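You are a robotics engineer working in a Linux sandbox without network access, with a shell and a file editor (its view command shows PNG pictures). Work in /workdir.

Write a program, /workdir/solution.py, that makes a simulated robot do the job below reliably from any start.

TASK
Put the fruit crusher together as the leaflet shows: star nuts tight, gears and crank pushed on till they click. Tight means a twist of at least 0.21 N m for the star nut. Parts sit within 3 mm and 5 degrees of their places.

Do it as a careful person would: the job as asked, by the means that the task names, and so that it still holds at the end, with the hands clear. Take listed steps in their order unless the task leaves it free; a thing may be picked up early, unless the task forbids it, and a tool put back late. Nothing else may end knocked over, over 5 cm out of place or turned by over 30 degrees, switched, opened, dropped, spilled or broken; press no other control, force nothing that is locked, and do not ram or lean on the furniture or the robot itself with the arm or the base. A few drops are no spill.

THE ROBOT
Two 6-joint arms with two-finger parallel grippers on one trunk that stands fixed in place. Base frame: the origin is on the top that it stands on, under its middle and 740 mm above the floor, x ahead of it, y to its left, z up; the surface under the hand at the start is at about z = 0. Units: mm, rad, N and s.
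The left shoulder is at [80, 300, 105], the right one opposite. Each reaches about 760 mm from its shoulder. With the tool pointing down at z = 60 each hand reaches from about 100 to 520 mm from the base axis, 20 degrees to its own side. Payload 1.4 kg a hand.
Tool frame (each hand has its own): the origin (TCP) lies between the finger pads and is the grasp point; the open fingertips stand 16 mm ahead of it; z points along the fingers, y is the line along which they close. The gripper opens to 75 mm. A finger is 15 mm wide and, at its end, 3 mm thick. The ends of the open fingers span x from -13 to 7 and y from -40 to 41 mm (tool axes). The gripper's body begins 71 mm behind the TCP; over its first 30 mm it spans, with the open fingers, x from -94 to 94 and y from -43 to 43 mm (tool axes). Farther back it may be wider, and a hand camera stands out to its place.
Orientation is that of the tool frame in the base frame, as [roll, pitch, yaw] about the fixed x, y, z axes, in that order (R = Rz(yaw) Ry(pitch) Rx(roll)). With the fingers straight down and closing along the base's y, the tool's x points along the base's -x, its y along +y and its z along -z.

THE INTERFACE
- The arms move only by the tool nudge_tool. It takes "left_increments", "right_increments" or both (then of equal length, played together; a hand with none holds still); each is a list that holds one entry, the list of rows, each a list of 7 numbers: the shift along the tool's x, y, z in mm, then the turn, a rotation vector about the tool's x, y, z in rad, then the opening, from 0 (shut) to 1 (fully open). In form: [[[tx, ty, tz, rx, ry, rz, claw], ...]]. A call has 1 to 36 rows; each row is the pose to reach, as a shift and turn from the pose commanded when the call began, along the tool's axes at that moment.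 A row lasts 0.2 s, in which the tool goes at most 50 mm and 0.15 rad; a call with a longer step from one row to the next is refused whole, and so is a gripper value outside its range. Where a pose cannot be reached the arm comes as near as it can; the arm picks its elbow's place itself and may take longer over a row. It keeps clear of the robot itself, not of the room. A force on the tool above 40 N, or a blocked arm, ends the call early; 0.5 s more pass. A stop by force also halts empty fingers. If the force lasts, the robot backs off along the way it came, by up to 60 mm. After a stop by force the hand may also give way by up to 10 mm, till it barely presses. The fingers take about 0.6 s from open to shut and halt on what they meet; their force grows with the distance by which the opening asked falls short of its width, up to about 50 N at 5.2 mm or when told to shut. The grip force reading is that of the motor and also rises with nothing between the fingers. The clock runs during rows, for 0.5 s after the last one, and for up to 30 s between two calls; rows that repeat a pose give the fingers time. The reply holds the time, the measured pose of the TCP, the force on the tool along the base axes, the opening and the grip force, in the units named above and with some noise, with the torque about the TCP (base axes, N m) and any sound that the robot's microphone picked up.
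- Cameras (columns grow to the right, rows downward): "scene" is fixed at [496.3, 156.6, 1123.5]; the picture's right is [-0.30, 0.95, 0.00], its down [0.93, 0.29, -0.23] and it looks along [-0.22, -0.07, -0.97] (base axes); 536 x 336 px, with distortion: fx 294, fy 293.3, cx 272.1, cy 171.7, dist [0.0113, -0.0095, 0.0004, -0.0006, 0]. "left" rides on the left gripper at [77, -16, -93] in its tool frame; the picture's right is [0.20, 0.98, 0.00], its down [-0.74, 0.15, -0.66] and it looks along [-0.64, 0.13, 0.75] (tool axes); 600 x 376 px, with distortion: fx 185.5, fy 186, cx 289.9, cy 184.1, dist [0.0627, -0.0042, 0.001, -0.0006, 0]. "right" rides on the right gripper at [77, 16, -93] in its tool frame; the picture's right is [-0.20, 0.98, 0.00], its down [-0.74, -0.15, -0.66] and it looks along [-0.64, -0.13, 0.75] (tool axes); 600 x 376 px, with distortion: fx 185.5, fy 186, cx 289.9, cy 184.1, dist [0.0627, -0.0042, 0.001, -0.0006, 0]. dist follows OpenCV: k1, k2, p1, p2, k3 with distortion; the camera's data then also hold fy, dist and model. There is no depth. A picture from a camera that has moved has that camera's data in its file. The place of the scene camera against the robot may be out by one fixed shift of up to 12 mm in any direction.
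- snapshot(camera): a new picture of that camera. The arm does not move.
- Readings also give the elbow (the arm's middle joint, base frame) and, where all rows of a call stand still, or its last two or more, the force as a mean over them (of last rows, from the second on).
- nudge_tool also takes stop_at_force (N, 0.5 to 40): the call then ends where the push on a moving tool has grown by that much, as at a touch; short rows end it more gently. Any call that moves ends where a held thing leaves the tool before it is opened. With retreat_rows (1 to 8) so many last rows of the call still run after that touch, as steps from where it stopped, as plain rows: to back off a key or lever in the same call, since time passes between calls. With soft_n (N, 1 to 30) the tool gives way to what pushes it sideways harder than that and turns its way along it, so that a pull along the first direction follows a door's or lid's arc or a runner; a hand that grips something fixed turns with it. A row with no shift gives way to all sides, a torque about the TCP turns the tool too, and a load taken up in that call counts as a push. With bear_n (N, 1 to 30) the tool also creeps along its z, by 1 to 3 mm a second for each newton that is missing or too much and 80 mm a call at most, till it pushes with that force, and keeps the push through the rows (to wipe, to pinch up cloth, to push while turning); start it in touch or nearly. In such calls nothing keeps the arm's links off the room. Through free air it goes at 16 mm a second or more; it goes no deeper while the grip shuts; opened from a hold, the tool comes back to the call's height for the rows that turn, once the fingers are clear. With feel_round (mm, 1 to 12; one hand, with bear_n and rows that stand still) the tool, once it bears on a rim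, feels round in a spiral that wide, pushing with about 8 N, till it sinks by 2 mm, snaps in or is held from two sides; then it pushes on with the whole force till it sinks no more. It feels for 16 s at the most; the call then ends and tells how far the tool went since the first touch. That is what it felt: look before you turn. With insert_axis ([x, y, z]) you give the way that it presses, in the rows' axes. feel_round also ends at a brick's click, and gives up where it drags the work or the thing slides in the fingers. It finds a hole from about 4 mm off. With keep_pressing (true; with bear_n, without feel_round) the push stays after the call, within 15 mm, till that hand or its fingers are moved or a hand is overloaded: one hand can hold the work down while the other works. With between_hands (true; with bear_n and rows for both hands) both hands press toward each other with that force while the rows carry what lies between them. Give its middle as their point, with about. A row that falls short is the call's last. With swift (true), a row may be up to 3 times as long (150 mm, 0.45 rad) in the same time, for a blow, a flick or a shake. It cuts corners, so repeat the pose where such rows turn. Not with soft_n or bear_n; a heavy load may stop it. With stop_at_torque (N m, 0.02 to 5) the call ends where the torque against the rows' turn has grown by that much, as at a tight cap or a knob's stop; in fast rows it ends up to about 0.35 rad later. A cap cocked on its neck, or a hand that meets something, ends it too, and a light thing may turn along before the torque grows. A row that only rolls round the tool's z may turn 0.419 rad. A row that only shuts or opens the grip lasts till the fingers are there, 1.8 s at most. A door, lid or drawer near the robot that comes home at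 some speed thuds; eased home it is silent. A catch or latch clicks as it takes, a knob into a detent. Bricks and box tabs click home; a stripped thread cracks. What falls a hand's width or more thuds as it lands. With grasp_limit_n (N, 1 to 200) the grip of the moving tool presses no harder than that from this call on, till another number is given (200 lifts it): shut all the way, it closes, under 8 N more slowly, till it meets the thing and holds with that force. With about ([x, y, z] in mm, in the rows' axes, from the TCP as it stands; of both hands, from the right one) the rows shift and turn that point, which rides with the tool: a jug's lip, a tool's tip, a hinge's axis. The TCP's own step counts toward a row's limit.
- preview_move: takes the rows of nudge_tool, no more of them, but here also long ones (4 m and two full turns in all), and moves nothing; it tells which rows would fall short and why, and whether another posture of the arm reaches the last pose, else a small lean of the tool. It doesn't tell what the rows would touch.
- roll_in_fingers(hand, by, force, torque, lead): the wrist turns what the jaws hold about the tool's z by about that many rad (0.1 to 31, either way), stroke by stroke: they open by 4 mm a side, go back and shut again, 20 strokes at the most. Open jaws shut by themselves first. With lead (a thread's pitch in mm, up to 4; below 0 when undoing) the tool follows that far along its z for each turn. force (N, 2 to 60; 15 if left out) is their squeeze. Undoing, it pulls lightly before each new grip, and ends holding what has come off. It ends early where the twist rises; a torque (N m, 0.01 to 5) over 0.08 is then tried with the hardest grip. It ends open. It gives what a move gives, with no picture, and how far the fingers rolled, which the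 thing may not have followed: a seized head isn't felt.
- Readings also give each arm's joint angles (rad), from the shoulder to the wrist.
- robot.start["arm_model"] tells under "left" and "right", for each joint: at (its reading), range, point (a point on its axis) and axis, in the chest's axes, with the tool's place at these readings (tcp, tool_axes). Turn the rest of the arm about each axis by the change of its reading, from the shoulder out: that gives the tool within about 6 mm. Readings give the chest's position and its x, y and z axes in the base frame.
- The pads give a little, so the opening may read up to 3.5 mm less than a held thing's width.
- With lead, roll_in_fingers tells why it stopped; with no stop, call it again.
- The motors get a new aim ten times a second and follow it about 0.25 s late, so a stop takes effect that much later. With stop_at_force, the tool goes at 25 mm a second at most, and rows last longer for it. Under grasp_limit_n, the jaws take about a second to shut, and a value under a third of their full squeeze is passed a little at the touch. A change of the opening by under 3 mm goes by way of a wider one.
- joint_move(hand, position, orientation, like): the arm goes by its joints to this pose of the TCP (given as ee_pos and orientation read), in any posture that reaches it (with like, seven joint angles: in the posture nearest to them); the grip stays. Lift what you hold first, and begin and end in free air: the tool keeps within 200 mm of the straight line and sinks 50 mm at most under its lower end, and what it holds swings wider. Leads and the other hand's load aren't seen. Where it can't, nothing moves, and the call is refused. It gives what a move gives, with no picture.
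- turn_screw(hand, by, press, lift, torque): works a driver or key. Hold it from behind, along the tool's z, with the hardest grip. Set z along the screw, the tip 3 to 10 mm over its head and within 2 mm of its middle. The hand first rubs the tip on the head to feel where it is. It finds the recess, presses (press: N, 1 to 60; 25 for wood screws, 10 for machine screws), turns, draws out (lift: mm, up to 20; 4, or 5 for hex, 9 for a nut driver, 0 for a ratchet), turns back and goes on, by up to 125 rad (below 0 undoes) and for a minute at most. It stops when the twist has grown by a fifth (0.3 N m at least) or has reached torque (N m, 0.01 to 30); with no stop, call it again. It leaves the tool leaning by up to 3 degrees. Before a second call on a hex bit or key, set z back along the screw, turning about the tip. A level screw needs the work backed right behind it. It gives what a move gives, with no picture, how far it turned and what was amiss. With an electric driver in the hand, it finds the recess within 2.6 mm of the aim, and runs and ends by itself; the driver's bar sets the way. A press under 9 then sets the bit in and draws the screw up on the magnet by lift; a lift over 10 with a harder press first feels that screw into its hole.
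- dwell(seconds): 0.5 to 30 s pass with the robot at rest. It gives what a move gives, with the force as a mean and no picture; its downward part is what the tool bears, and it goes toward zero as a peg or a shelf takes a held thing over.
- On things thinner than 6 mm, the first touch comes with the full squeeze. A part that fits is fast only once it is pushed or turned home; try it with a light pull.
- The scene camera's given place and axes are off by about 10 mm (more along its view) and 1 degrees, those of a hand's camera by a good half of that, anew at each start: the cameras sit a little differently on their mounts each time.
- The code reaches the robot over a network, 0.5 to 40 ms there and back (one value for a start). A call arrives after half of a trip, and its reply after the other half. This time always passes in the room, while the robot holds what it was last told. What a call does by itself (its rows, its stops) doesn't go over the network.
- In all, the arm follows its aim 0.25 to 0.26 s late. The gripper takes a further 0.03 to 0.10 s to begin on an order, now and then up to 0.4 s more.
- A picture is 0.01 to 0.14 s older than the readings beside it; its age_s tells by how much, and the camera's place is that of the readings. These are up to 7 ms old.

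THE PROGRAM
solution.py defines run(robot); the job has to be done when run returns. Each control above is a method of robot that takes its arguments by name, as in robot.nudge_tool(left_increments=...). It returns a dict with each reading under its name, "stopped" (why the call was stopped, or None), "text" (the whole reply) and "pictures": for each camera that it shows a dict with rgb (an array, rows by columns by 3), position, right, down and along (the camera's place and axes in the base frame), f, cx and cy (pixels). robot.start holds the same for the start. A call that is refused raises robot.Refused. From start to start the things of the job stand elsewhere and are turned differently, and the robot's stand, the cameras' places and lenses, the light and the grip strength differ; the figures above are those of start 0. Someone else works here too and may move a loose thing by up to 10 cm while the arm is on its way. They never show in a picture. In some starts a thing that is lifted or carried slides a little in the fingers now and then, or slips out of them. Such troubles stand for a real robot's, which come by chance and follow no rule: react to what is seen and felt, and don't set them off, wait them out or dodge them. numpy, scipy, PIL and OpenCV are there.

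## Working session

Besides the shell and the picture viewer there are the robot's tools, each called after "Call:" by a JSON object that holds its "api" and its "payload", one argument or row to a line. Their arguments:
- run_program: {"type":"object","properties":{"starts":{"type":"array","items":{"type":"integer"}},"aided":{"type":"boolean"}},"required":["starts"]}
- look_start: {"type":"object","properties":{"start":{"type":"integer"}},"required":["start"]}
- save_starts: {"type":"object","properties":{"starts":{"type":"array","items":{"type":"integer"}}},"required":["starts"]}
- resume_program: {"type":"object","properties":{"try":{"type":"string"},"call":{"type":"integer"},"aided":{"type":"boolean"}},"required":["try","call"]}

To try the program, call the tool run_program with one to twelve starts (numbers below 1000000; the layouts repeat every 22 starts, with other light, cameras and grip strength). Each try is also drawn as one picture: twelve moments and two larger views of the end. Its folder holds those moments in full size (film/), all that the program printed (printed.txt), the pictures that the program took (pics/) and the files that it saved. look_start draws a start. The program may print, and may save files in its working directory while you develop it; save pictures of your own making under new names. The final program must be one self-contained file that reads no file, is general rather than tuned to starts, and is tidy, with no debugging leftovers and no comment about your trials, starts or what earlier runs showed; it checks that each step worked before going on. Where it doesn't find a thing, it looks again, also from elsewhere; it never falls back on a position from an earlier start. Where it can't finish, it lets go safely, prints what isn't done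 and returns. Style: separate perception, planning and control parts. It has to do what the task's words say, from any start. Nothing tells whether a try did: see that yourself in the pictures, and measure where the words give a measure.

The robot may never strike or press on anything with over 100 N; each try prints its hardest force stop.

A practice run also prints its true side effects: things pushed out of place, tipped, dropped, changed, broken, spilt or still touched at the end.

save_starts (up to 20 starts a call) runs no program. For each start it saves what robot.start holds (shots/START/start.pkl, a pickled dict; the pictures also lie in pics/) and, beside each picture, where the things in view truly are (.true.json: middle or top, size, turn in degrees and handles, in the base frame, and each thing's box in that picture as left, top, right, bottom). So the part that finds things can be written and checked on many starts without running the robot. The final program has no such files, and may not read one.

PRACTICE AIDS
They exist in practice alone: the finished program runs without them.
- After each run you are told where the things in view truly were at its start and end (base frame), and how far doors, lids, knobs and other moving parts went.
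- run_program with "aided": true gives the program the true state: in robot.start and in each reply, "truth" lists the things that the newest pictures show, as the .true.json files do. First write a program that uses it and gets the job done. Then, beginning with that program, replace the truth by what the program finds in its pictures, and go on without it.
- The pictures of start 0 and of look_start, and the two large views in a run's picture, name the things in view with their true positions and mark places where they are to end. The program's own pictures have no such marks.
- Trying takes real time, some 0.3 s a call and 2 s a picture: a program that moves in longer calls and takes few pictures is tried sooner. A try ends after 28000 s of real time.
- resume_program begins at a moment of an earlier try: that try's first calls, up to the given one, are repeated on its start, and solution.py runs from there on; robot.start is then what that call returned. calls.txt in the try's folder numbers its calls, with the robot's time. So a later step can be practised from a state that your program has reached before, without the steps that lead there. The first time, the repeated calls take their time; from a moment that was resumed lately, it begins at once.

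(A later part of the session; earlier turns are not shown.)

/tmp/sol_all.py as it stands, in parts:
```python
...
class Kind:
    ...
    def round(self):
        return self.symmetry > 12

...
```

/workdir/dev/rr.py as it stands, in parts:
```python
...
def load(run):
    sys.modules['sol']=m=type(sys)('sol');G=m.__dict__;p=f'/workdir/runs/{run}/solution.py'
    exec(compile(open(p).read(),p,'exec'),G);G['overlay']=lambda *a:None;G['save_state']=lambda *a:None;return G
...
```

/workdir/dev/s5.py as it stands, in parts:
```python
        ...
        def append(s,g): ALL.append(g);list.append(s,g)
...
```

View /workdir/runs/027_start21/film.png

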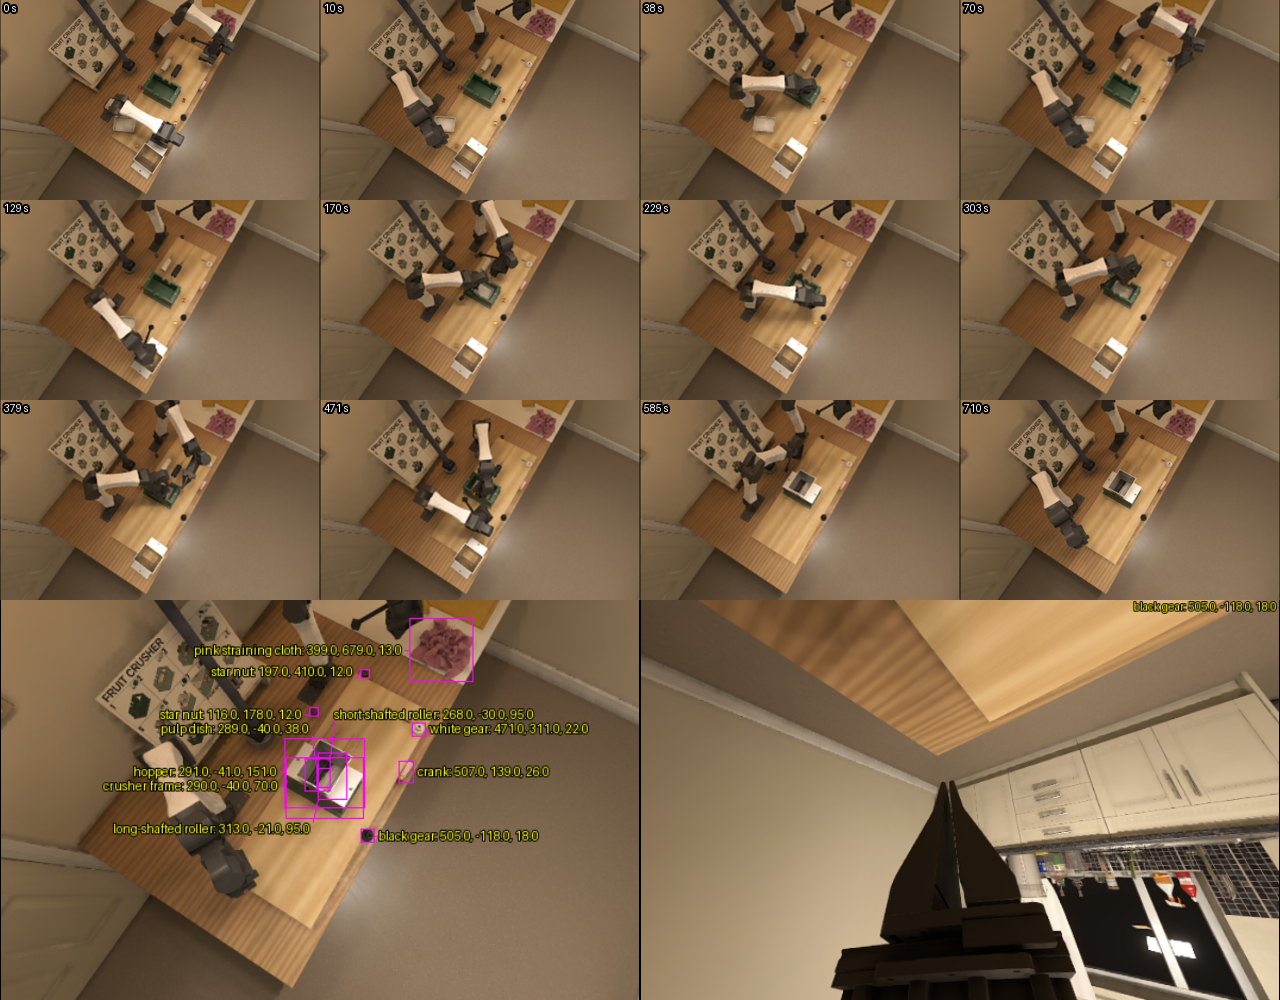

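```bash
cd /workdir/src; cat l_plans.py
```

```text
# ======================================================================
# Planning II: which hand takes a part, how, and where it is put down on the way
# ======================================================================

BACK_OFF, LIFT, HOVER = 35.0, 30.0, 5.0
PICK_PLAYS, DROP_PLAYS = (8.0, 4.0), (3.5, 2.0)
HOP_COST, DISH_SLIDE = 3.0, 1.0
FIRST_TURN, STROKE_PLAY = 35 * DEG, 4.0
NUDGE_DEPTH, NUDGE_START, NUDGE_RISE = 7.0, 9.0, 80.0


class Station:
    """Equivalent poses in which a part is taken or left, and what each grip of each hand costs there.

    The costs start as cheap guesses; the full check is made only for those that a plan relies on.
    """

    def __init__(self, spaces, grips, poses, extra=0.0, way_out=LIFT * Z, plays=DROP_PLAYS):
        self.spaces, self.grips, self.poses, self.way_out, self.choices = spaces, grips, poses, way_out, plays
        self.tools = poses[:, None] @ np.array([grip.tool for grip in grips])
        self.costs = np.array([self.guess(space) for space in spaces]) + np.reshape(extra, (-1, 1))
        self.plays = {}

    def guess(self, space):
        hand = space.hand
        costs = np.maximum(awkwardness(hand, hand.motors_for(self.tools)),
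                           awkwardness(hand, hand.motors_for(moved(self.tools, self.way_out))))
        tools = self.tools[np.isfinite(costs)]
        lowest = space.height(apply(tools, np.vstack([HAND_HULL, hand.camera_shape.corners[8::2]]))).min(-1)
        costs[np.isfinite(costs)] += np.where(lowest > -3, 0.5 * (1 + tools[:, 2, 2]), np.inf)
        return costs

    def carried(self, variant, grip):
        """Tool poses that are passed with the part in the hand."""
        return np.array([moved(self.tools[variant, grip], self.way_out * k) for k in (0.3, 0.6, 1)])

    def check(self, arm, variant, grip):
        space, tool, width = self.spaces[arm], self.tools[variant, grip], self.grips[grip].width
        hand, leeway = space.hand, self.grips[grip].leeway + space.leeway
        backing = hand.motors_for(np.array([moved(tool @ shift(z=-back), up * Z)
                                            for back, up in ((0, 0), (12, 0), (BACK_OFF, 0), (BACK_OFF, 25))]))
        carrying = hand.motors_for(self.carried(variant, grip))
        best = np.inf, 0.0
        if hand.room(np.vstack([backing[:3], carrying])).min() > 0.03 and hand.room(backing[3]) > -0.1:
            for extra, play in enumerate(self.choices):
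                if extra < best[0]:
                    beside, above = map(np.min, space.clearance(backing, min(width + 2 * play, FULL_GAP), fine=True))
                    if above + leeway + space.leeway > 1.0:
                        best = min(best, (extra + crowding(beside + leeway) + 1.5 * max(1 - above / 6, 0) ** 2, play))
        if best[0] < np.inf:
            best = best[0] + crowding(space.clearance(carrying, width, fine=True)[0].min() + leeway) / 2, best[1]
        self.costs[arm, variant, grip] += best[0]
        self.plays[arm, variant, grip] = best[1]


class StudStation(Station):
    """A nut has to be turned onto its stud before it is let go."""

    def carried(self, variant, grip):
        turning = self.poses[variant] @ rot_z(FIRST_TURN * np.array([0.5, 1])) @ self.grips[grip].tool
        return np.vstack([super().carried(variant, grip), moved(turning, 0.6 * self.way_out), moved(turning, self.way_out)])


def crowding(clearance):
    return 4 * max(1 - clearance / 8, 0) ** 2 if clearance > 0.3 else np.inf


def wrist_levers(hand, tools, points, direction):
    """With what lever a force along the direction at each point bends the wrist of a hand at each tool pose."""
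    links = hand.links_at(np.nan_to_num(hand.motors_for(tools)))
    return np.linalg.norm([(np.cross(points - link[..., :3, 3], direction) * link[..., :3, axis]).sum(-1)
                           for link, axis in zip(links[3:], (1, 0, 2))], axis=0)


@dataclass
class Hop:
    """One carry: the hand takes the part at source with the grip and leaves it at target."""
    hand: Hand
    grip: Grip
    source: np.ndarray
    target: np.ndarray
    way_out: np.ndarray
    pick_play: float
    drop_play: float
    final: bool
    cost: float


def cheapest_chain(first, rests, last, most_hops):
    """The cheapest carries from first to last by way of rests, as (cost, [(from, to, arm, grip)])."""
    grip_costs = np.array([grip.cost for grip in first.grips]) + HOP_COST
    takes, leaves = [first] + [take for _, take in rests], [leave for leave, _ in rests] + [last]
    taking = np.array([(s.costs.min(1) + grip_costs).ravel() for s in takes])
    leaving = np.array([s.costs.min(1).ravel() for s in leaves])
    reached, history, best = np.r_[0, np.full(len(rests), np.inf)], [], (np.inf, [])
    for _ in range(most_hops):
        holding = reached[:, None] + taking
        arriving = holding.min(0) + leaving
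        history.append((holding.argmin(0), arriving.argmin(1)))
        if arriving[-1].min() < best[0]:
            chain, to = [], len(rests)
            for sources, holds in reversed(history):
                chain.insert(0, (takes[sources[holds[to]]], leaves[to], *divmod(holds[to], len(first.grips))))
                to = sources[holds[to]] - 1
            best = arriving[-1].min(), chain
        reached = np.r_[np.inf, arriving[:-1].min(1)]
    return best


def checked_chain(first, rests, last, most_hops):
    """The first carry of the cheapest chain that stands the full check, or None."""
    for _ in range(1500):
        cost, chain = cheapest_chain(first, rests, last, most_hops)
        if not chain:
            return None
        uses = [(station, arm, station.costs[arm, :, grip].argmin(), grip)
                for source, target, arm, grip in chain for station in (source, target)]
        doubtful = [use for use in uses if use[1:] not in use[0].plays]
        if not doubtful:
            (source, arm, start, grip), (target, _, end, _) = uses[:2]
            return Hop(source.spaces[arm].hand, first.grips[grip], source.poses[start], target.poses[end], source.way_out,
                       source.plays[arm, start, grip], target.plays[arm, end, grip], target is last, cost)
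        doubtful[0][0].check(*doubtful[0][1:])
    return None


class Planner:
    """A grip is the less liked the more often it has been tried on a part."""

    def __init__(self, world):
        self.world, self.tried = world, []

    def spaces(self, part, leeway=0.0):
        return [Space(self.world, hand, ignore=[part], other_arm=False, leeway=leeway) for hand in self.world.hands]

    def seat_station(self, spaces, grips, seat):
        kind, frame = seat.kind, self.world.frame.pose
        outward = frame[:3, :3] @ seat.outward
        poses, extra = frame @ seat.local @ kind.symmetries, 0.0
        if kind is DISH:
            leans = np.array([6, 8, 11])
            poses = np.array([turned(p, -lean * DEG * p[:3, 1], apply(p, (kind.shape.low[0] + 3, 0, 0)))
                              for p in poses @ shift(x=DISH_SLIDE) for lean in leans])
            extra = np.tile(leans / 5, 2)
        elif kind in (WHITE_ROLLER, BLACK_ROLLER):
            drops = np.array([0, 5, 9])
            poses, extra = np.vstack([moved(poses, drop * Z) for drop in drops]), np.repeat(drops / 4, len(poses))
        elif kind in (NUT, CRANK):
            poses = poses[0] @ rot_z(np.arange(24) * PI / 12)
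            extra = (1 + poses[:, 2, 0]) * (kind is CRANK)
        station = (StudStation if kind is NUT else Station)(spaces, grips, poses, extra, outward * (seat.travel + HOVER))
        station.costs[..., [not grip.mounts for grip in grips]] = np.inf
        if seat.clicks:
            station.costs += [wrist_levers(space.hand, station.tools, poses[0, :3, 3], outward) / 30 for space in spaces]
        return station

    def free_spots(self, space, part):
        """Places on the board with room around them: near the part, and near some within easy reach."""
        board, reach = self.world.board, part.shape.radius
        half = board.shape.high[:2] - max(0.8 * reach, 35)
        spots = apply(board.pose, grid(np.linspace(-half[0], half[0], 14), np.linspace(-half[1], half[1], 38), 15))
        room = space.distances(spots, 150.0) - reach
        wishes = [part.middle[:2], (430, 0), (400, 220), (400, -220), (260, 380), (260, -380)]
        picks = {np.argmin(np.linalg.norm(spots[:, :2] - wish, axis=1) + 6 * np.maximum(55 - room, 0)) for wish in wishes}
        return [spots[k, :2] for k in sorted(picks) if room[k] > 12]

    def rest_stations(self, spaces, grips, part, rests):
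        """Pairs of stations, for leaving the part on the board in one of the rests and for taking it up again."""
        kind, pairs = part.kind, []
        for spot, rest in itertools.product(self.free_spots(spaces[0], part), rests):
            leans, costs = kind.leans(rest)
            extra = np.repeat(costs, kind.symmetry) + norm(spot - part.middle[:2]) / 600
            for yaw in np.arange(0, 2 * PI / (kind.symmetry if rest[2, 2] > 0.9 else 1) - 0.01, PI / 6):
                poses = np.array([kind.standing(rot_z(yaw) @ lean, *spot, BOARD_TOP) for lean in leans])
                pairs.append((Station(spaces, grips, (poses[:, None] @ kind.symmetries).reshape(-1, 4, 4), extra),
                              Station(spaces, grips, poses[0] @ kind.symmetries, 0.2, plays=PICK_PLAYS)))
        return pairs

    def pick_station(self, spaces, part, way_out):
        """The fingers may come to a small part at a slant to its sides, since it rights itself between them."""
        kind, lying = part.kind, part.pose @ part.kind.symmetries
        slants = [(placed, side, share * kind.teeter) for placed in lying for side in placed[:3, :2].T
                  for share in (0.5, -0.5, 1, -1) if kind.teeter and abs(side[2]) < 0.5]
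        poses = [turned(placed, angle * unit(np.cross(Z, side)), part.middle) for placed, side, angle in slants]
        station = Station(spaces, kind.grips, np.array([*lying, *poses]), 0.0, way_out, PICK_PLAYS)
        for variant, (_, side, angle) in enumerate(slants, len(lying)):
            closes_on_side = np.abs(station.tools[variant, :, :3, 1] @ side) > 0.9
            station.costs[:, variant] += np.where(closes_on_side, 10 * abs(angle), np.inf)
        for hop in (hop for tried, hop in self.tried if tried is part):
            station.costs[self.world.hands.index(hop.hand), :, kind.grips.index(hop.grip)] += 1.5
        return station

    def holding_station(self, spaces, part):
        """In a hand, the grip that the part is held with is the only one to begin with."""
        hand, kind = self.world.holder(part), part.kind
        actual = Grip(inverse(part.local), hand.grip.width, 1.0, hand.grip.mounts, leeway=1.5)
        station, use = Station(spaces, kind.grips + [actual], part.pose[None]), (self.world.hands.index(hand), 0, len(kind.grips))
        station.costs[:] = np.inf
        station.costs[use] = station.plays[use] = 0.0
        return station

    def first_hop(self, spaces, part, seat):
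        """A part is put down on the way only if that is much the easier, and as it lies only if that is needed too."""
        way_out = self.world.frame.pose[:3, :3] @ seat.outward * (seat.travel + HOVER) if part.parent else LIFT * Z
        first = self.holding_station(spaces, part) if self.world.holder(part) else self.pick_station(spaces, part, way_out)
        last, kind, rests = self.seat_station(spaces, first.grips, seat), part.kind, []
        hop, lying = checked_chain(first, [], last, 1), kind.nearest_rest(part.pose)[0]
        for rest, fair_cost in ((0, 3 * HOP_COST), (1 if lying == 3 else lying, 5 * HOP_COST)):
            if (not hop or hop.cost > fair_cost) and (rest or not rests):
                rests += self.rest_stations(spaces, first.grips, part, kind.rests[rest:rest + 1])
                hop = checked_chain(first, rests, last, 5) or hop
        return hop

    def next_hop(self, part, seat):
        """The first carry on the part's way to its seat; if there is no other way, the hand may graze things."""
        for leeway in (0.0, 2.0):
            hop = self.first_hop(self.spaces(part, leeway), part, seat)
            if hop:
                return hop
        raise Setback(f"no way to take the {part.kind.name} to its seat")

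    def way_to_put_down(self, part):
        """A carry that leaves a held part on the board."""
        spaces = self.spaces(part)
        first = self.holding_station(spaces, part)
        for leave, _ in self.rest_stations(spaces, first.grips, part, part.kind.rests):
            hop = checked_chain(first, [], leave, 1)
            if hop:
                return hop
        raise Setback(f"no place to put the {part.kind.name} down")


@dataclass
class Stroke:
    """A hand's turn of a nut: from this pose of the tool in the seat's axes, clockwise by the angle."""
    hand: Hand
    tool: np.ndarray
    angle: float
    worth: float


def first_turn(world, hand, end, travel):
    """The longest turn with which the hand can bring the nut that it holds to this pose on the top of its stud."""
    angles, space = np.arange(FIRST_TURN, 110 * DEG, 5 * DEG), Space(world, hand, other_arm=False)
    tools, fits = end @ rot_z(angles) @ inverse(hand.held.local), np.ones(len(angles), bool)
    for out in (travel - 2, travel + 20):
        motors = hand.motors_for(moved(tools, out * Z))
        fits &= hand.room(motors) > 0.06
        if fits.any():
            fits[fits] = space.clearance(motors[fits], hand.gap, fine=True)[0] > 3.5
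    return angles[max(np.argmin(np.r_[fits, False]) - 1, 0)]


def best_stroke(world, seat):
    """The longest turn that a hand can give the nut all the way down its stud."""
    yaws, strokes = -np.arange(72) * 5 * DEG, []
    for hand, depth, lean in itertools.product(world.hands, (9, 12), range(0, 36, 5)):
        space, fits = Space(world, hand, ignore=[seat.part], other_arm=False), np.ones(len(yaws), bool)
        tools = rot_z(yaws) @ shift(z=NUT_TOP - depth / 2) @ rot_y(PI - lean * DEG) @ shift(1, 0, depth / 2 - 16)
        for out in (0, seat.travel):
            motors = hand.motors_for(world.frame.pose @ seat.local @ moved(tools, out * Z))
            fits &= hand.room(motors) > 0.04
            if fits.any():
                fits[fits] = space.clearance(motors[fits], NUT_WIDTH + 2 * STROKE_PLAY, fine=True)[0] > 2
        for first in np.flatnonzero(fits):
            angle = (np.argmin(np.r_[np.roll(fits, -first)[:25], False]) - 1) * 5 * DEG
            strokes.append(Stroke(hand, tools[first], angle, angle * (1 + depth / 30 - lean / 100)))
    best = max(strokes, key=lambda stroke: stroke.worth, default=None)
    if not best or best.angle < 10 * DEG:
        raise Setback("no room to turn the star nut")
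    return best


def best_nudge(world, dish, way, travel):
    """The hand that best pushes the dish so far along one of its axes with shut fingertips, from inside.

    Returns it with the tool's pose at which they touch the wall, in the dish's axes.
    """
    tips = np.vstack([apply(placed, finger.skin(1.6)) for finger, placed in world.hands[0].fingers(np.eye(4), SHUT)])
    tips, tools, options = tips[tips[:, 2] > 16 - NUDGE_DEPTH], [], []
    for lean, yaw, pitch in itertools.product(np.arange(0, 26, 2.5), np.arange(0, 360, 7.5), range(0, 21, 5)):
        rotation = turn(np.cross(way, Z) * lean * DEG) @ rot_z(yaw * DEG) @ rot_y(PI - pitch * DEG)
        points = apply(rotation, tips)
        touching = points[points @ way > (points @ way).max() - 0.3].mean(0) * (1, 1, 0) + points[:, 2].min() * Z
        if rotation[:3, 0] @ way > -0.1:
            tools.append(moved(rotation, way * DISH_INSIDE + (DISH.shape.high[2] - NUDGE_DEPTH) * Z - touching))
    stops = [share * NUDGE_RISE * Z - NUDGE_START * way for share in (1, 0.3, 0)] + [travel * way]
    for hand in world.hands:
        space = Space(world, hand, ignore=[dish], other_arm=False)
        for tool in tools:
            motors = hand.motors_for(dish.pose @ np.array([moved(tool, stop) for stop in stops]))
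            cost = awkwardness(hand, motors[1:]).max() + sweep(hand.motors, motors[0]) / 2000 + 3 * (1 + tool[2, 2])
            if cost < np.inf and hand.room(motors[0]) > -0.1:
                options.append((cost + crowding(space.clearance(motors, SHUT, fine=True)[0].min() + 1), hand, tool))
    cost, hand, tool = min(options, key=lambda option: option[0], default=(np.inf, None, None))
    if cost == np.inf:
        raise Setback("no room to nudge the pulp dish")
    return hand, tool


def framing(x, y):
    """How far inside a hand's picture, and how far beside its shut fingers, the ray x, y, 1 lies."""
    return np.min([1.35 - np.abs(x), 0.9 - np.abs(y), 0.7 * (np.abs(x) - y - 0.1)], axis=0)


def viewpoints(hand, points, distances, count=12000):
    """Joint angles, chosen by chance, at which the hand's camera has one of the points beside its fingers.

    Returns them with the camera's poses and what it costs to go there, the cheapest first.
    """
    rng = np.random.default_rng(2)
    points = points[rng.integers(len(points), size=count)]
    postures = rng.uniform([-0.5, 0, 0, 0.9, 0.4, -2], [0.5, 0, 0, 3.5, 2.75, 2], (count, 6))
    postures[:, 0] -= hand.side * np.arctan2(*(points - arm_foot(hand.side))[:, 1::-1].T)
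    cameras = hand.tool_at(postures) @ hand.camera.local
    rays = rng.uniform([-0.75, -0.9, 1], [0.75, 0.9, 1], (10 * count, 3))
    rays = unit(rays[framing(*rays.T[:2]) > 0.22][:count])
    cameras[:, :3, 3] = points - np.einsum("nij,nj->ni", cameras[:, :3, :3], rays) * rng.uniform(*distances, (count, 1))
    motors = hand.motors_for(cameras @ inverse(hand.camera.local))
    costs = np.nan_to_num(awkwardness(hand, motors) + sweep(hand.motors, motors) / 500, nan=np.inf, posinf=np.inf)
    order = np.argsort(costs)[:np.isfinite(costs).sum()]
    return motors[order], cameras[order], costs[order]


def in_the_open(bodies, point, eyes, berth=3.0):
    """Which of the eyes have none of the bodies between themselves and the point, nor within the berth of that line."""
    sees = np.ones(len(eyes), bool)
    for shape, placed in bodies:
        back = inverse(placed)
        margin = min(berth, shape.outside_by(apply(back, point[None]))[0] - 0.5)
        sees[sees] = ~shape.hides(apply(back, point), apply(back, eyes[sees]), margin)
    return sees


def cheapest_free(space, motors, costs):
    """The number of the cheapest posture that is well clear of everything, or None."""
    order = np.argsort(costs)[:min(np.isfinite(costs).sum(), 600)]
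    for first in range(0, len(order), 30):
        some = order[first:first + 30]
        some = some[space.free(motors[some], space.hand.gap if space.hand.held else SHUT, space.hand.held) > 22]
        if len(some):
            return some[0]
    return None


def view_for(space, thing, point, distances, taste):
    """Joint angles from which the hand's camera sees a point of a thing, or None.

    taste gives a cost for directions from the point to the camera.
    """
    motors, cameras, costs = viewpoints(space.hand, point[None], distances)
    rays = cameras[:, :3, 3] - point
    costs += np.linalg.norm(rays, axis=1) / 60 + taste(unit(rays))
    costs[(rays[:, 2] < 0) | ~in_the_open(space.world.bodies(but=thing) + space.other_arm, point, point + rays)] = np.inf
    best = cheapest_free(space, motors, costs)
    return None if best is None else motors[best]


def view_quality(cameras, point, blinds=()):
    """How well a camera at each of these poses shows a point that lies low, from 0 to 1."""
    rays = cameras[:, :3, 3] - point
    x, y, z = -np.einsum("nji,nj->in", cameras[:, :3, :3], rays)
    x, y, distance = x / np.maximum(z, 1), y / np.maximum(z, 1), np.linalg.norm(rays, axis=1)
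    quality = np.prod(np.clip([5 * framing(x, y), 4 * rays[:, 2] / distance - 1.9, (420 - distance) / 260], 0, 1), axis=0)
    quality[quality > 0] *= in_the_open(blinds, point, cameras[quality > 0, :3, 3])
    return quality


def most_telling_view(world, points, wishes, earlier):
    """The hand and its joint angles that show most of what the earlier camera poses have not; or None."""
    options = []
    for hand in world.hands:
        motors, cameras, costs = (values[:1500] for values in viewpoints(hand, points, (150, 300)))
        cameras, gains = np.vstack([cameras, *(camera[None] for camera in earlier)]), 0.0
        for point, wish in zip(points, wishes):
            blinds = [(shape, placed) for shape, placed in world.bodies() if norm(placed[:3, 3] - point) < 2.5 * shape.radius]
            new, old = np.split(view_quality(cameras, point, blinds), [len(motors)])
            new_rays, old_rays = np.split(unit(cameras[:, :3, 3] - point), [len(motors)])
            sameness = 0.6 + 0.4 * np.exp(12 * (new_rays @ old_rays[old > 0].T - 1))
            gains += wish * new * np.prod(1 - np.minimum(1.6 * old[old > 0], 0.95) * sameness, axis=1)
        costs = (costs + sweep(world.other(hand).motors, PARKED) / 150) / 6 - np.log(gains + 1e-9)
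        best = cheapest_free(Space(world, hand, other_arm=False, floor=world.unseen_height), motors, costs)
        options += [] if best is None else [(costs[best], hand, motors[best])]
    return min(options, key=lambda option: option[0])[1:] if options else None
```

```bash
cd /workdir/runs/027_start21; ls pics | grep png | tail -22 | tr '\n' ' '; python - <<'EOF'
import cv2,glob,numpy as np,json
fs=sorted(glob.glob('pics/*.png'))[-16:]
ims=[]
for f in fs:
    im=cv2.imread(f); im=((im/255.)**.6*255).astype(np.uint8)
    im=im[60:300,150:450]; im=cv2.resize(im,None,fx=1.25,fy=1.25,interpolation=cv2.INTER_CUBIC)
    cv2.putText(im,f[5:-4],(3,14),0,.5,(0,255,255),1); ims.append(im)
    j=json.load(open(f[:-3]+'json')); print(f,{k:np.round(v,2).tolist() for k,v in j.items() if k in('position','along')})
cv2.imwrite('/workdir/dev/o21.png',np.vstack([np.hstack(ims[i:i+4]) for i in range(0,16,4)]))
EOF
```

```text
300_right.png 304_right.png 306_right.png 308_right.png 310_left.png 322_right.png 325_right.png 327_right.png 339_right.png 341_right.png 352_right.png 356_right.png 368_right.png 370_right.png 381_right.png 383_right.png 395_right.png 397_right.png 408_right.png 411_right.png 423_right.png 425_right.png pics/325_right.png {'position': [123.3, 39.8, 80.6], 'along': [-0.1, 0.98, -0.14]}
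pics/327_right.png {'position': [116.2, 53.1, 59.5], 'along': [-0.1, 0.98, -0.15]}
pics/339_right.png {'position': [123.6, 40.8, 80.4], 'along': [-0.09, 0.99, -0.14]}
pics/341_right.png {'position': [119.5, 54.9, 65.7], 'along': [-0.09, 0.99, -0.14]}
pics/352_right.png {'position': [119.5, 50.8, 98.6], 'along': [-0.08, 0.96, -0.27]}
pics/356_right.png {'position': [115.0, 57.0, 82.9], 'along': [-0.08, 0.96, -0.28]}
pics/368_right.png {'position': [120.1, 49.2, 99.3], 'along': [-0.08, 0.96, -0.28]}
pics/370_right.png {'position': [118.4, 57.8, 82.1], 'along': [-0.07, 0.96, -0.28]}
pics/381_right.png {'position': [123.4, 36.4, 72.6], 'along': [-0.08, 1.0, -0.02]}
pics/383_right.png {'position': [119.4, 53.1, 57.7], 'along': [-0.08, 1.0, -0.02]}
pics/395_right.png {'position': [122.8, 36.0, 72.8], 'along': [-0.08, 1.0, -0.02]}
pics/397_right.png {'position': [119.0, 50.9, 57.5], 'along': [-0.08, 1.0, -0.02]}
pics/408_right.png {'position': [119.3, 49.7, 107.7], 'along': [-0.07, 0.96, -0.28]}
pics/411_right.png {'position': [115.3, 57.9, 93.5], 'along': [-0.07, 0.96, -0.28]}
pics/423_right.png {'position': [119.7, 49.2, 108.6], 'along': [-0.07, 0.96, -0.28]}
pics/425_right.png {'position': [116.9, 59.1, 91.7], 'along': [-0.06, 0.96, -0.28]}
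```

View /workdir/dev/o21.png

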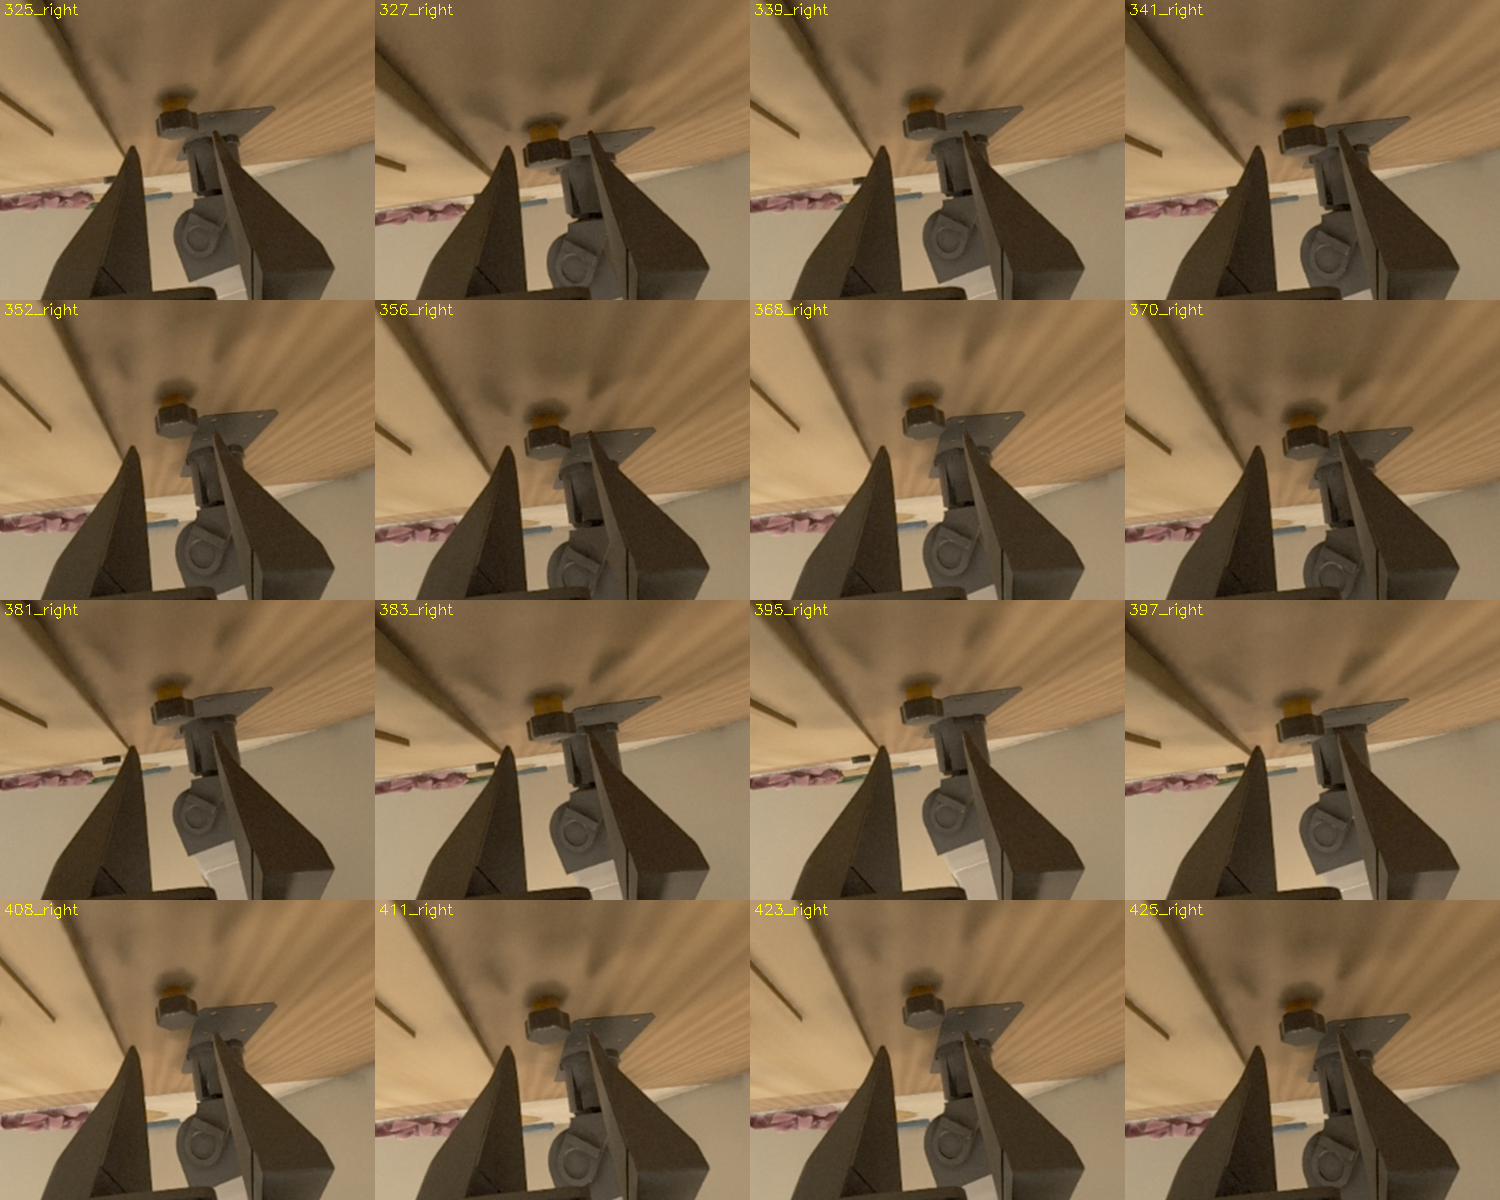

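```bash
cd /workdir/src; cat m_arms.py; cat ../dev/x5.py; cat ../dev/xfull.py; sed -n 80,200p ../dev/harness.py
```

```text
# ======================================================================
# Control I: moving the soft arms
# ======================================================================

STIFFNESS = np.array([80, 80, 80, 10, 10, 10]) * 1e3
FRICTION_LAG = np.array([4.5, 12, 9, 7, 7.5, 6.5]) * 1e-3
OWN_DROOP = np.array([0, -2.5, 0, 0, 0, 0]) * 1e-3


def motor_angles(reply, hand):
    """The joint readings, refined by the finer reading of the tool's place."""
    angles = np.array(reply[hand.name + "_joint angles"])[[0, 1, 3, 4, 5, 6]]
    jacobian = tool_jacobian(hand.side, angles)[:3]
    miss = np.array(reply[hand.name + "_ee_pos"]) - forward(hand.side, angles)[:3, 3]
    return angles + jacobian.T @ np.linalg.solve(jacobian @ jacobian.T + 1e5 * np.eye(3), miss)


class Arm:
    """Commands one arm. The aim is what its joints are told; they trail it by their friction and their load."""

    def __init__(self, robot, hand, on_reply):
        self.robot, self.hand, self.on_reply = robot, hand, on_reply
        self.direction, self.trim, self.opening = np.zeros(6), np.zeros(6), 1.0
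        self.read(robot.start)
        self.aim, self.aim_is_sure = hand.motors, False

    def read(self, reply):
        self.hand.read(motor_angles(reply, self.hand), self.direction)
        self.hand.gap = reply[self.hand.name + "_finger_gap"]
        self.force, self.torque = (np.array(reply[self.hand.name + key]) for key in ("_wrist_force", "_ft_torque"))

    def make_aim_sure(self):
        """After a stop the robot sets the aim by itself; this sets it to a known one. Needs free air."""
        if not self.aim_is_sure:
            aim = np.clip(self.hand.motors, JOINT_LOW + 0.02, JOINT_HIGH - 0.02)
            tool = forward(self.hand.side, aim)
            self.on_reply(self.robot.joint_move(
                hand=self.hand.name, position=tool[:3, 3].tolist(),
                orientation=Rotation.from_matrix(tool[:3, :3]).as_euler("xyz").tolist()))
            self.aim, self.aim_is_sure = aim, True

    def play(self, aims, openings=None, **options):
        """Runs through the aims, with the fingers' opening for each if given; returns the last reply."""
        side, pace = self.hand.side, 2.8 if "swift" in options else 1.0
        stops, rows = [self.aim, *np.clip(aims, JOINT_LOW + 0.005, JOINT_HIGH - 0.005)], []
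        for last, aim, opening in zip(stops, stops[1:], openings or itertools.repeat(self.opening)):
            stride = np.divide(difference(forward(side, last), forward(side, aim)), (44, 0.13)).max()
            rows += [np.append(row, opening) for row in np.linspace(last, aim, int(stride / pace) + 2)[1:]]
        while True:
            rows = np.array(rows)
            twists = np.array([to_twist(t) for t in inverse(forward(side, self.aim)) @ forward(side, rows[:36, :6])])
            count = (np.maximum.accumulate(np.linalg.norm(twists[:, 3:], axis=1)) < 2.6).sum()
            increments = {self.hand.name + "_increments": [np.c_[twists[:count], rows[:count, 6]].tolist()]}
            reply = self.robot.nudge_tool(**increments, **options)
            self.on_reply(reply)
            self.aim, self.opening, rows = rows[count - 1, :6], float(rows[count - 1, 6]), rows[count:]
            if reply["stopped"] or "out of reach" in reply["text"]:
                self.aim, self.aim_is_sure, rows = self.hand.motors, False, []
            if not len(rows):
                return reply

    def give(self, motors, force, point, torque=(0, 0, 0)):
        """How far the aim must lie beyond the joints for the hand to press with a force at a point, and a torque."""
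        wrench = np.r_[force, np.cross(point, force) + torque]
        return wrench @ adjoint(self.hand.base) @ joint_screws(self.hand.side, motors + self.hand.errors) / STIFFNESS

    def unloaded(self, motors):
        """The aim at which the joints rest at these angles with no pull on them."""
        held = self.hand.held
        if not held:
            return motors + OWN_DROOP
        middle = apply(self.hand.tool_at(motors) @ held.local, held.shape.middle)
        return motors + OWN_DROOP + self.give(motors, held.kind.weight * Z, middle)

    def lead(self, path):
        """The aims that draw the joints along the path against their friction.

        What settling has just found to be needed beyond that is kept for each joint till it turns round.
        """
        aims, last, trim, self.trim = [], self.hand.motors.copy(), self.trim, np.zeros(6)
        for motors in path:
            moving = np.abs(motors - last) > 0.002
            direction = np.where(moving, np.sign(motors - last), self.direction)
            trim, last, self.direction = trim * (direction == self.direction), np.where(moving, motors, last), direction
            aims.append(self.unloaded(motors) + FRICTION_LAG * direction + trim)
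        return aims

    def glide(self, path, openings=None):
        """Follows the path through free air."""
        aims = self.lead(path)
        if self.play(aims + aims[-1:], openings and openings + openings[-1:])["stopped"]:
            raise Setback(f"the {self.hand.name} arm was stopped on its way")

    def travel(self, stops, opening):
        """Goes through the stops by its joints, easing into the last; the fingers move once it is well on its way."""
        self.make_aim_sure()
        path, self.trim = [self.hand.motors], np.zeros(6)
        for stop in stops:
            path += list(np.linspace(path[-1], stop, int(sweep(path[-1], stop) / (40 if self.hand.held else 55)) + 2)[1:])
        path = path[1:-1] + [path[-2] + share * (path[-1] - path[-2]) for share in (0.7, 0.92, 1.0)]
        waiting = min(3, len(path) - 1)
        self.glide(path, [self.opening] * waiting + [opening] * (len(path) - waiting))

    def joints_for(self, tools):
        path = self.hand.motors_for(np.array([self.hand.eased(tool) for tool in tools]))
        if not ((path > JOINT_LOW - 0.02) & (path < JOINT_HIGH + 0.02)).all():
            raise Setback(f"the {self.hand.name} arm cannot reach that far")
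        return path

    def straight(self, tool, step):
        """Joint angles along the straight line from where the tool is to this pose."""
        start = self.hand.tool.pose
        distance, angle = difference(start, tool)
        count = int(max(distance / step, angle / 0.08)) + 1
        return self.joints_for([between(start, tool, (k + 1) / count) for k in range(count)])

    def line(self, tool, step=10.0):
        self.glide(self.straight(tool, step))

    def press(self, path, force, point, torque=(0, 0, 0), begin=0.0):
        """Follows the path while a force at a point, given in the tool's axes, builds up from a share of it."""
        count = int((1 - begin) * norm(force) / 4) + 1
        path = list(path) + [path[-1]] * max(count - len(path), 0)
        shares = np.minimum(begin + (1 - begin) * np.arange(1, len(path) + 1) / count, 1)
        aims = [aim + share * self.give(motors, force, apply(self.hand.tool_at(motors), point), torque)
                for aim, motors, share in zip(self.lead(path), path, shares)]
        if self.play(aims + aims[-1:])["stopped"]:
            raise Setback(f"the {self.hand.name} arm was stopped while it pressed")

    def relax(self):
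        """Eases the aim back to where the joints are, so that the hand presses on nothing."""
        aim, self.trim = self.unloaded(self.hand.motors), np.zeros(6)
        self.play(np.linspace(self.aim, aim, int(sweep(self.aim, aim) / 15) + 2)[1:])

    def settle(self, tool, tolerance=1.2, tries=4, point=(0, 0, 10), free=np.zeros(3)):
        """Corrects until the point, given in the tool's axes, is within the tolerance, but for the free direction.

        Returns by how much it still misses.
        """
        for count in range(tries + 1):
            miss = apply(tool, point) - apply(self.hand.tool.pose, point)
            aside = miss - 0.8 * free * (miss @ free)
            if count == tries or norm(aside) < tolerance and difference(tool, self.hand.tool.pose)[1] < 0.8 * DEG:
                lag = self.aim - self.unloaded(self.hand.motors) - FRICTION_LAG * self.direction
                self.trim = np.clip(lag, -FRICTION_LAG, FRICTION_LAG) * (norm(aside) < 2 * tolerance)
                return norm(aside)
            wanted = self.straight(moved(tool, aside - miss), np.inf)[-1]
            error, rest = wanted - self.hand.motors, self.unloaded(wanted)
            moving, onward = np.abs(error) > 0.0018, np.sign(error) == self.direction
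            self.direction = np.where(moving, np.sign(error), self.direction)
            aim = np.where(moving, np.where(onward, self.aim + error, rest + FRICTION_LAG * self.direction), self.aim)
            slack = FRICTION_LAG * [2, 2, 2, 4, 4, 4] + (0.0 if self.aim_is_sure else 0.02)
            self.play([np.clip(aim, rest - slack, rest + slack)] * 2)

    def set_gap(self, gap, **options):
        self.opening = float(np.clip(gap / FULL_GAP, 0, 1))
        self.play([self.aim] * 2, **options)
def main(robot):
    J = JOB[0] = load_state('/workdir/runs/024_start54/state_11.pkl', robot); COUNT['calls'] = 495; COUNT['pics'] = 123
    J.seats = J.seats[12:]; J.run()
run = guarded(main)
def main(robot):
    Job.MOST_SETBACKS = 4; JOB[0] = Job(robot); JOB[0].run()
run = guarded(main)
        print(f"clock {CLOCK[0]:.0f} cpu {time.process_time() - t0:.0f}", COUNT)
    return run
# ---- checkpoints for resume_program
def _statics():
    S = {}
    for n, v in list(globals().items()):
        if isinstance(v, (type, Kind, Shape)): S[n] = v
        if isinstance(v, Kind):
            S[n + '.shape'] = v.shape
            for i, g in enumerate(v.grips): S[f'{n}.g{i}'] = g
    return S
def save_state(name, robot, obj):
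    ids = {id(v): n for n, v in _statics().items()}; ids[id(robot)] = 'robot'
    class P(pickle.Pickler):
        def persistent_id(s, o): return ids.get(id(o))
    with open(f'state_{name}.pkl', 'wb') as f: P(f).dump(obj)
    log('STATE', name, 'call', COUNT['calls'])
def load_state(path, robot):
    S = _statics(); S['robot'] = robot
    class U(pickle.Unpickler):
        def persistent_load(s, n): return S[n]
    obj = U(open(path, 'rb')).load()
    if hasattr(type(robot.robot), 'sync'): robot.robot.sync(obj[0] if isinstance(obj, tuple) else obj)
    return obj
def traced(cls, names, say):
    for n in names:
        def make(f, n):
            def g(self, *a, **k):
                r = f(self, *a, **k); log(f' {n}', *[x for x in a if isinstance(x, (int, float))], *say(self)); return r
            return g
        if n in vars(cls): setattr(cls, n, make(vars(cls)[n], n))
def fit_say(F):
    r = F.handler.robot.last; n = F.hand.name
    return (inverse(F.frame.pose) @ F.part.pose)[:3, 3] - F.seat.local[:3, 3], rotation_vector(inverse(F.frame.pose) @ F.part.pose @ inverse(F.goal)) / DEG, 'F', np.array(r[n + '_wrist_force']), 'gap', F.hand.gap, truth_near(F.part)
for c in [v for v in list(globals().values()) if isinstance(v, type) and issubclass(v, Fitting)]: traced(c, 'align poise push wiggle bring_home'.split(), fit_say)
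traced(Tightening, 'strokes wrench'.split(), lambda T: (f'out {T.out:.1f} twist {T.twist:.2f} gap {T.hand.gap} rise {T.rise:.1f} angle {T.stroke.angle / DEG:.0f} F', T.arm.force, (inverse(T.tool()) @ T.hand.tool.pose)[:3, 3]))
traced(Centring, 'measure nudge'.split(), lambda C: ('at', C.dish.local[:3, 3], rotation_vector(inverse(C.seat.nearest(C.dish.local)) @ C.dish.local) / DEG, truth_near(C.dish), frame_truth()))
_nudge = best_nudge
def best_nudge(W, d, way, t):
    h, T = _nudge(W, d, way, t); log('NUDGE', h.name, d.pose[:3, :3] @ way, 'z', (d.pose @ T)[:3, 2], 'x', (d.pose @ T)[:3, 0], f'cpu{time.process_time():.0f}'); return h, T
_choose = Job.choose; _recover = Job.recover; _take = Handler.take; _settle = Arm.settle; _advance = Job.advance
def choose(J, seat):
    hop, part = _choose(J, seat); T = hop.target @ hop.grip.tool
    log('==', seat.name, hop.hand.name, 'held' if hop.hand.held else 'lies', part.middle, 'grip', hop.grip.tool[:3, 2], hop.grip.tool[:3, 3], 'final' if hop.final else 'rest', T[:3, 3], T[:3, 2], round(hop.cost, 1), f'cpu{time.process_time():.0f}'); return hop, part
def recover(J, e): log('!! SETBACK', e, short_trace()); _recover(J, e)
def take(H, hop, part): _take(H, hop, part); log(' took gap', hop.hand.gap, 'inhand', tw(inverse(hop.grip.tool), part.local), truth_near(part))
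def settle(A, *a, **k):
    n = COUNT['calls']; m = _settle(A, *a, **k); log(f'   settle {m:.1f} in', COUNT['calls'] - n); return m
def advance(J, seat):
    had = seat.part; _advance(J, seat); i = J.seats.index(seat)
    if seat.done: log('DONE', i, seat.name, tw(seat.nearest(seat.part.local), seat.part.local), truth_near(seat.part), frame_truth()); save_state(i, J.robot, J)
    elif seat.part and not had and seat.kind is NUT: save_state(f'{i}n', J.robot, J)
def frame_truth(): return [(t['centre'][:2], t['yaw']) for t in TRUTH[0] or [] if t['name'] == 'crusher frame']
SEEN = []
def all_truth(robot):
    out = []
    for T in SEEN[::-1] + [robot.start.get('truth') or []]:
        for t in T:
            if not any(u['name'] == t['name'] and (t['name'] not in ('bearing', 'star nut') or np.allclose(u['centre'], t['centre'], atol=5)) for u in out): out.append(t)
    return out
def survey_log(S):
    W = S.world; tr = all_truth(S.handler.robot); F = [t['centre'] for t in tr if t['name'] == 'crusher frame']; d = (np.array(F[0]) - W.frame.middle) * [1, 1, 0] if F else np.zeros(3)
    for th in W.things:
        c = [t for t in tr if KN.get(t['name']) is th.kind or t['name'] == 'crusher ' + th.kind.name]; o = ''
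        if c:
            t = min(c, key=lambda t: norm(t['centre'] - th.middle)); o = th.middle + d - t['centre']
            if t['name'] in KN: o = o, round(th.kind.angle_between(pose_from_truth(t), th.pose) / DEG), t['tilt']
        log('SURVEY' + ' ODD' * (isinstance(o, tuple) and (norm(o[0]) > 12 or o[1] > 20)), th.kind.name, th.known, th.middle, th.pose[2, :3], o)
Job.choose = choose; Job.recover = recover; Handler.take = take; Arm.settle = settle; Job.advance = advance
JOB = [None]
_persist = Job.persist; SKIP = [True]
def persist(J, step, is_done):
    ok = _persist(J, step, is_done); seat = getattr(step, 'args', [None])[0]
    if not ok and seat is not None:
        print('GAVE UP', J.seats.index(seat), seat.name); log('GAVE UP', seat.name)
        if SKIP[0] and J.seats.index(seat) >= 8 and _persist(J, J.withdraw, lambda: all(not h.held for h in J.world.hands)): return True
    return ok
Job.persist = persist
_survey = Scout.survey; _further = Scout.look_further; _again = Scout.find_again; _adopt = Finder.adopt
def survey(S):
    _survey(S); survey_log(S); print(f"survey {CLOCK[0]:.0f}s pics {COUNT['pics']} cpu {time.process_time():.0f} unknown", [t.kind.name for t in S.world.things if not t.known]); save_state('s', S.handler.robot, JOB[0])
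def look_further(S, F, hints):
    _further(S, F, hints); p = F.album[-1]; p.number = COUNT['pics']
    log('view', p.pose[:3, 3], p.pose[:3, 2], f'cpu{time.process_time():.0f}', [t.kind.name for t in S.world.things if not t.known] if F.studied else '', [(g.kind.name, g.middle.round().tolist(), round(g.support, 2)) for g in sorted(F.guesses, key=lambda g: -g.support)[:4]])
def adopt(F, g):
    th = F.missing(g.kind)[0]; _adopt(F, g); log('adopt', g.kind.name, g.middle, g.pose[2, :3], round(g.support, 2), len(g.sightings), truth_near(th))
Scout.survey = survey; Scout.look_further = look_further; Finder.adopt = adopt
_forget = Thing.forget; _ends = Eyes.tell_ends_apart
def forget(th): log('FORGET', th.kind.name, th.middle, traceback.extract_stack()[-2].name); _forget(th)
def ends(E, th, s):
    z = th.pose[:3, 2].copy(); _ends(E, th, s)
    if z @ th.pose[:3, 2] < 0: log('FLIP', th.kind.name, th.pose[:3, 2], round(th.votes, 2))
Thing.forget = forget; Eyes.tell_ends_apart = ends
```

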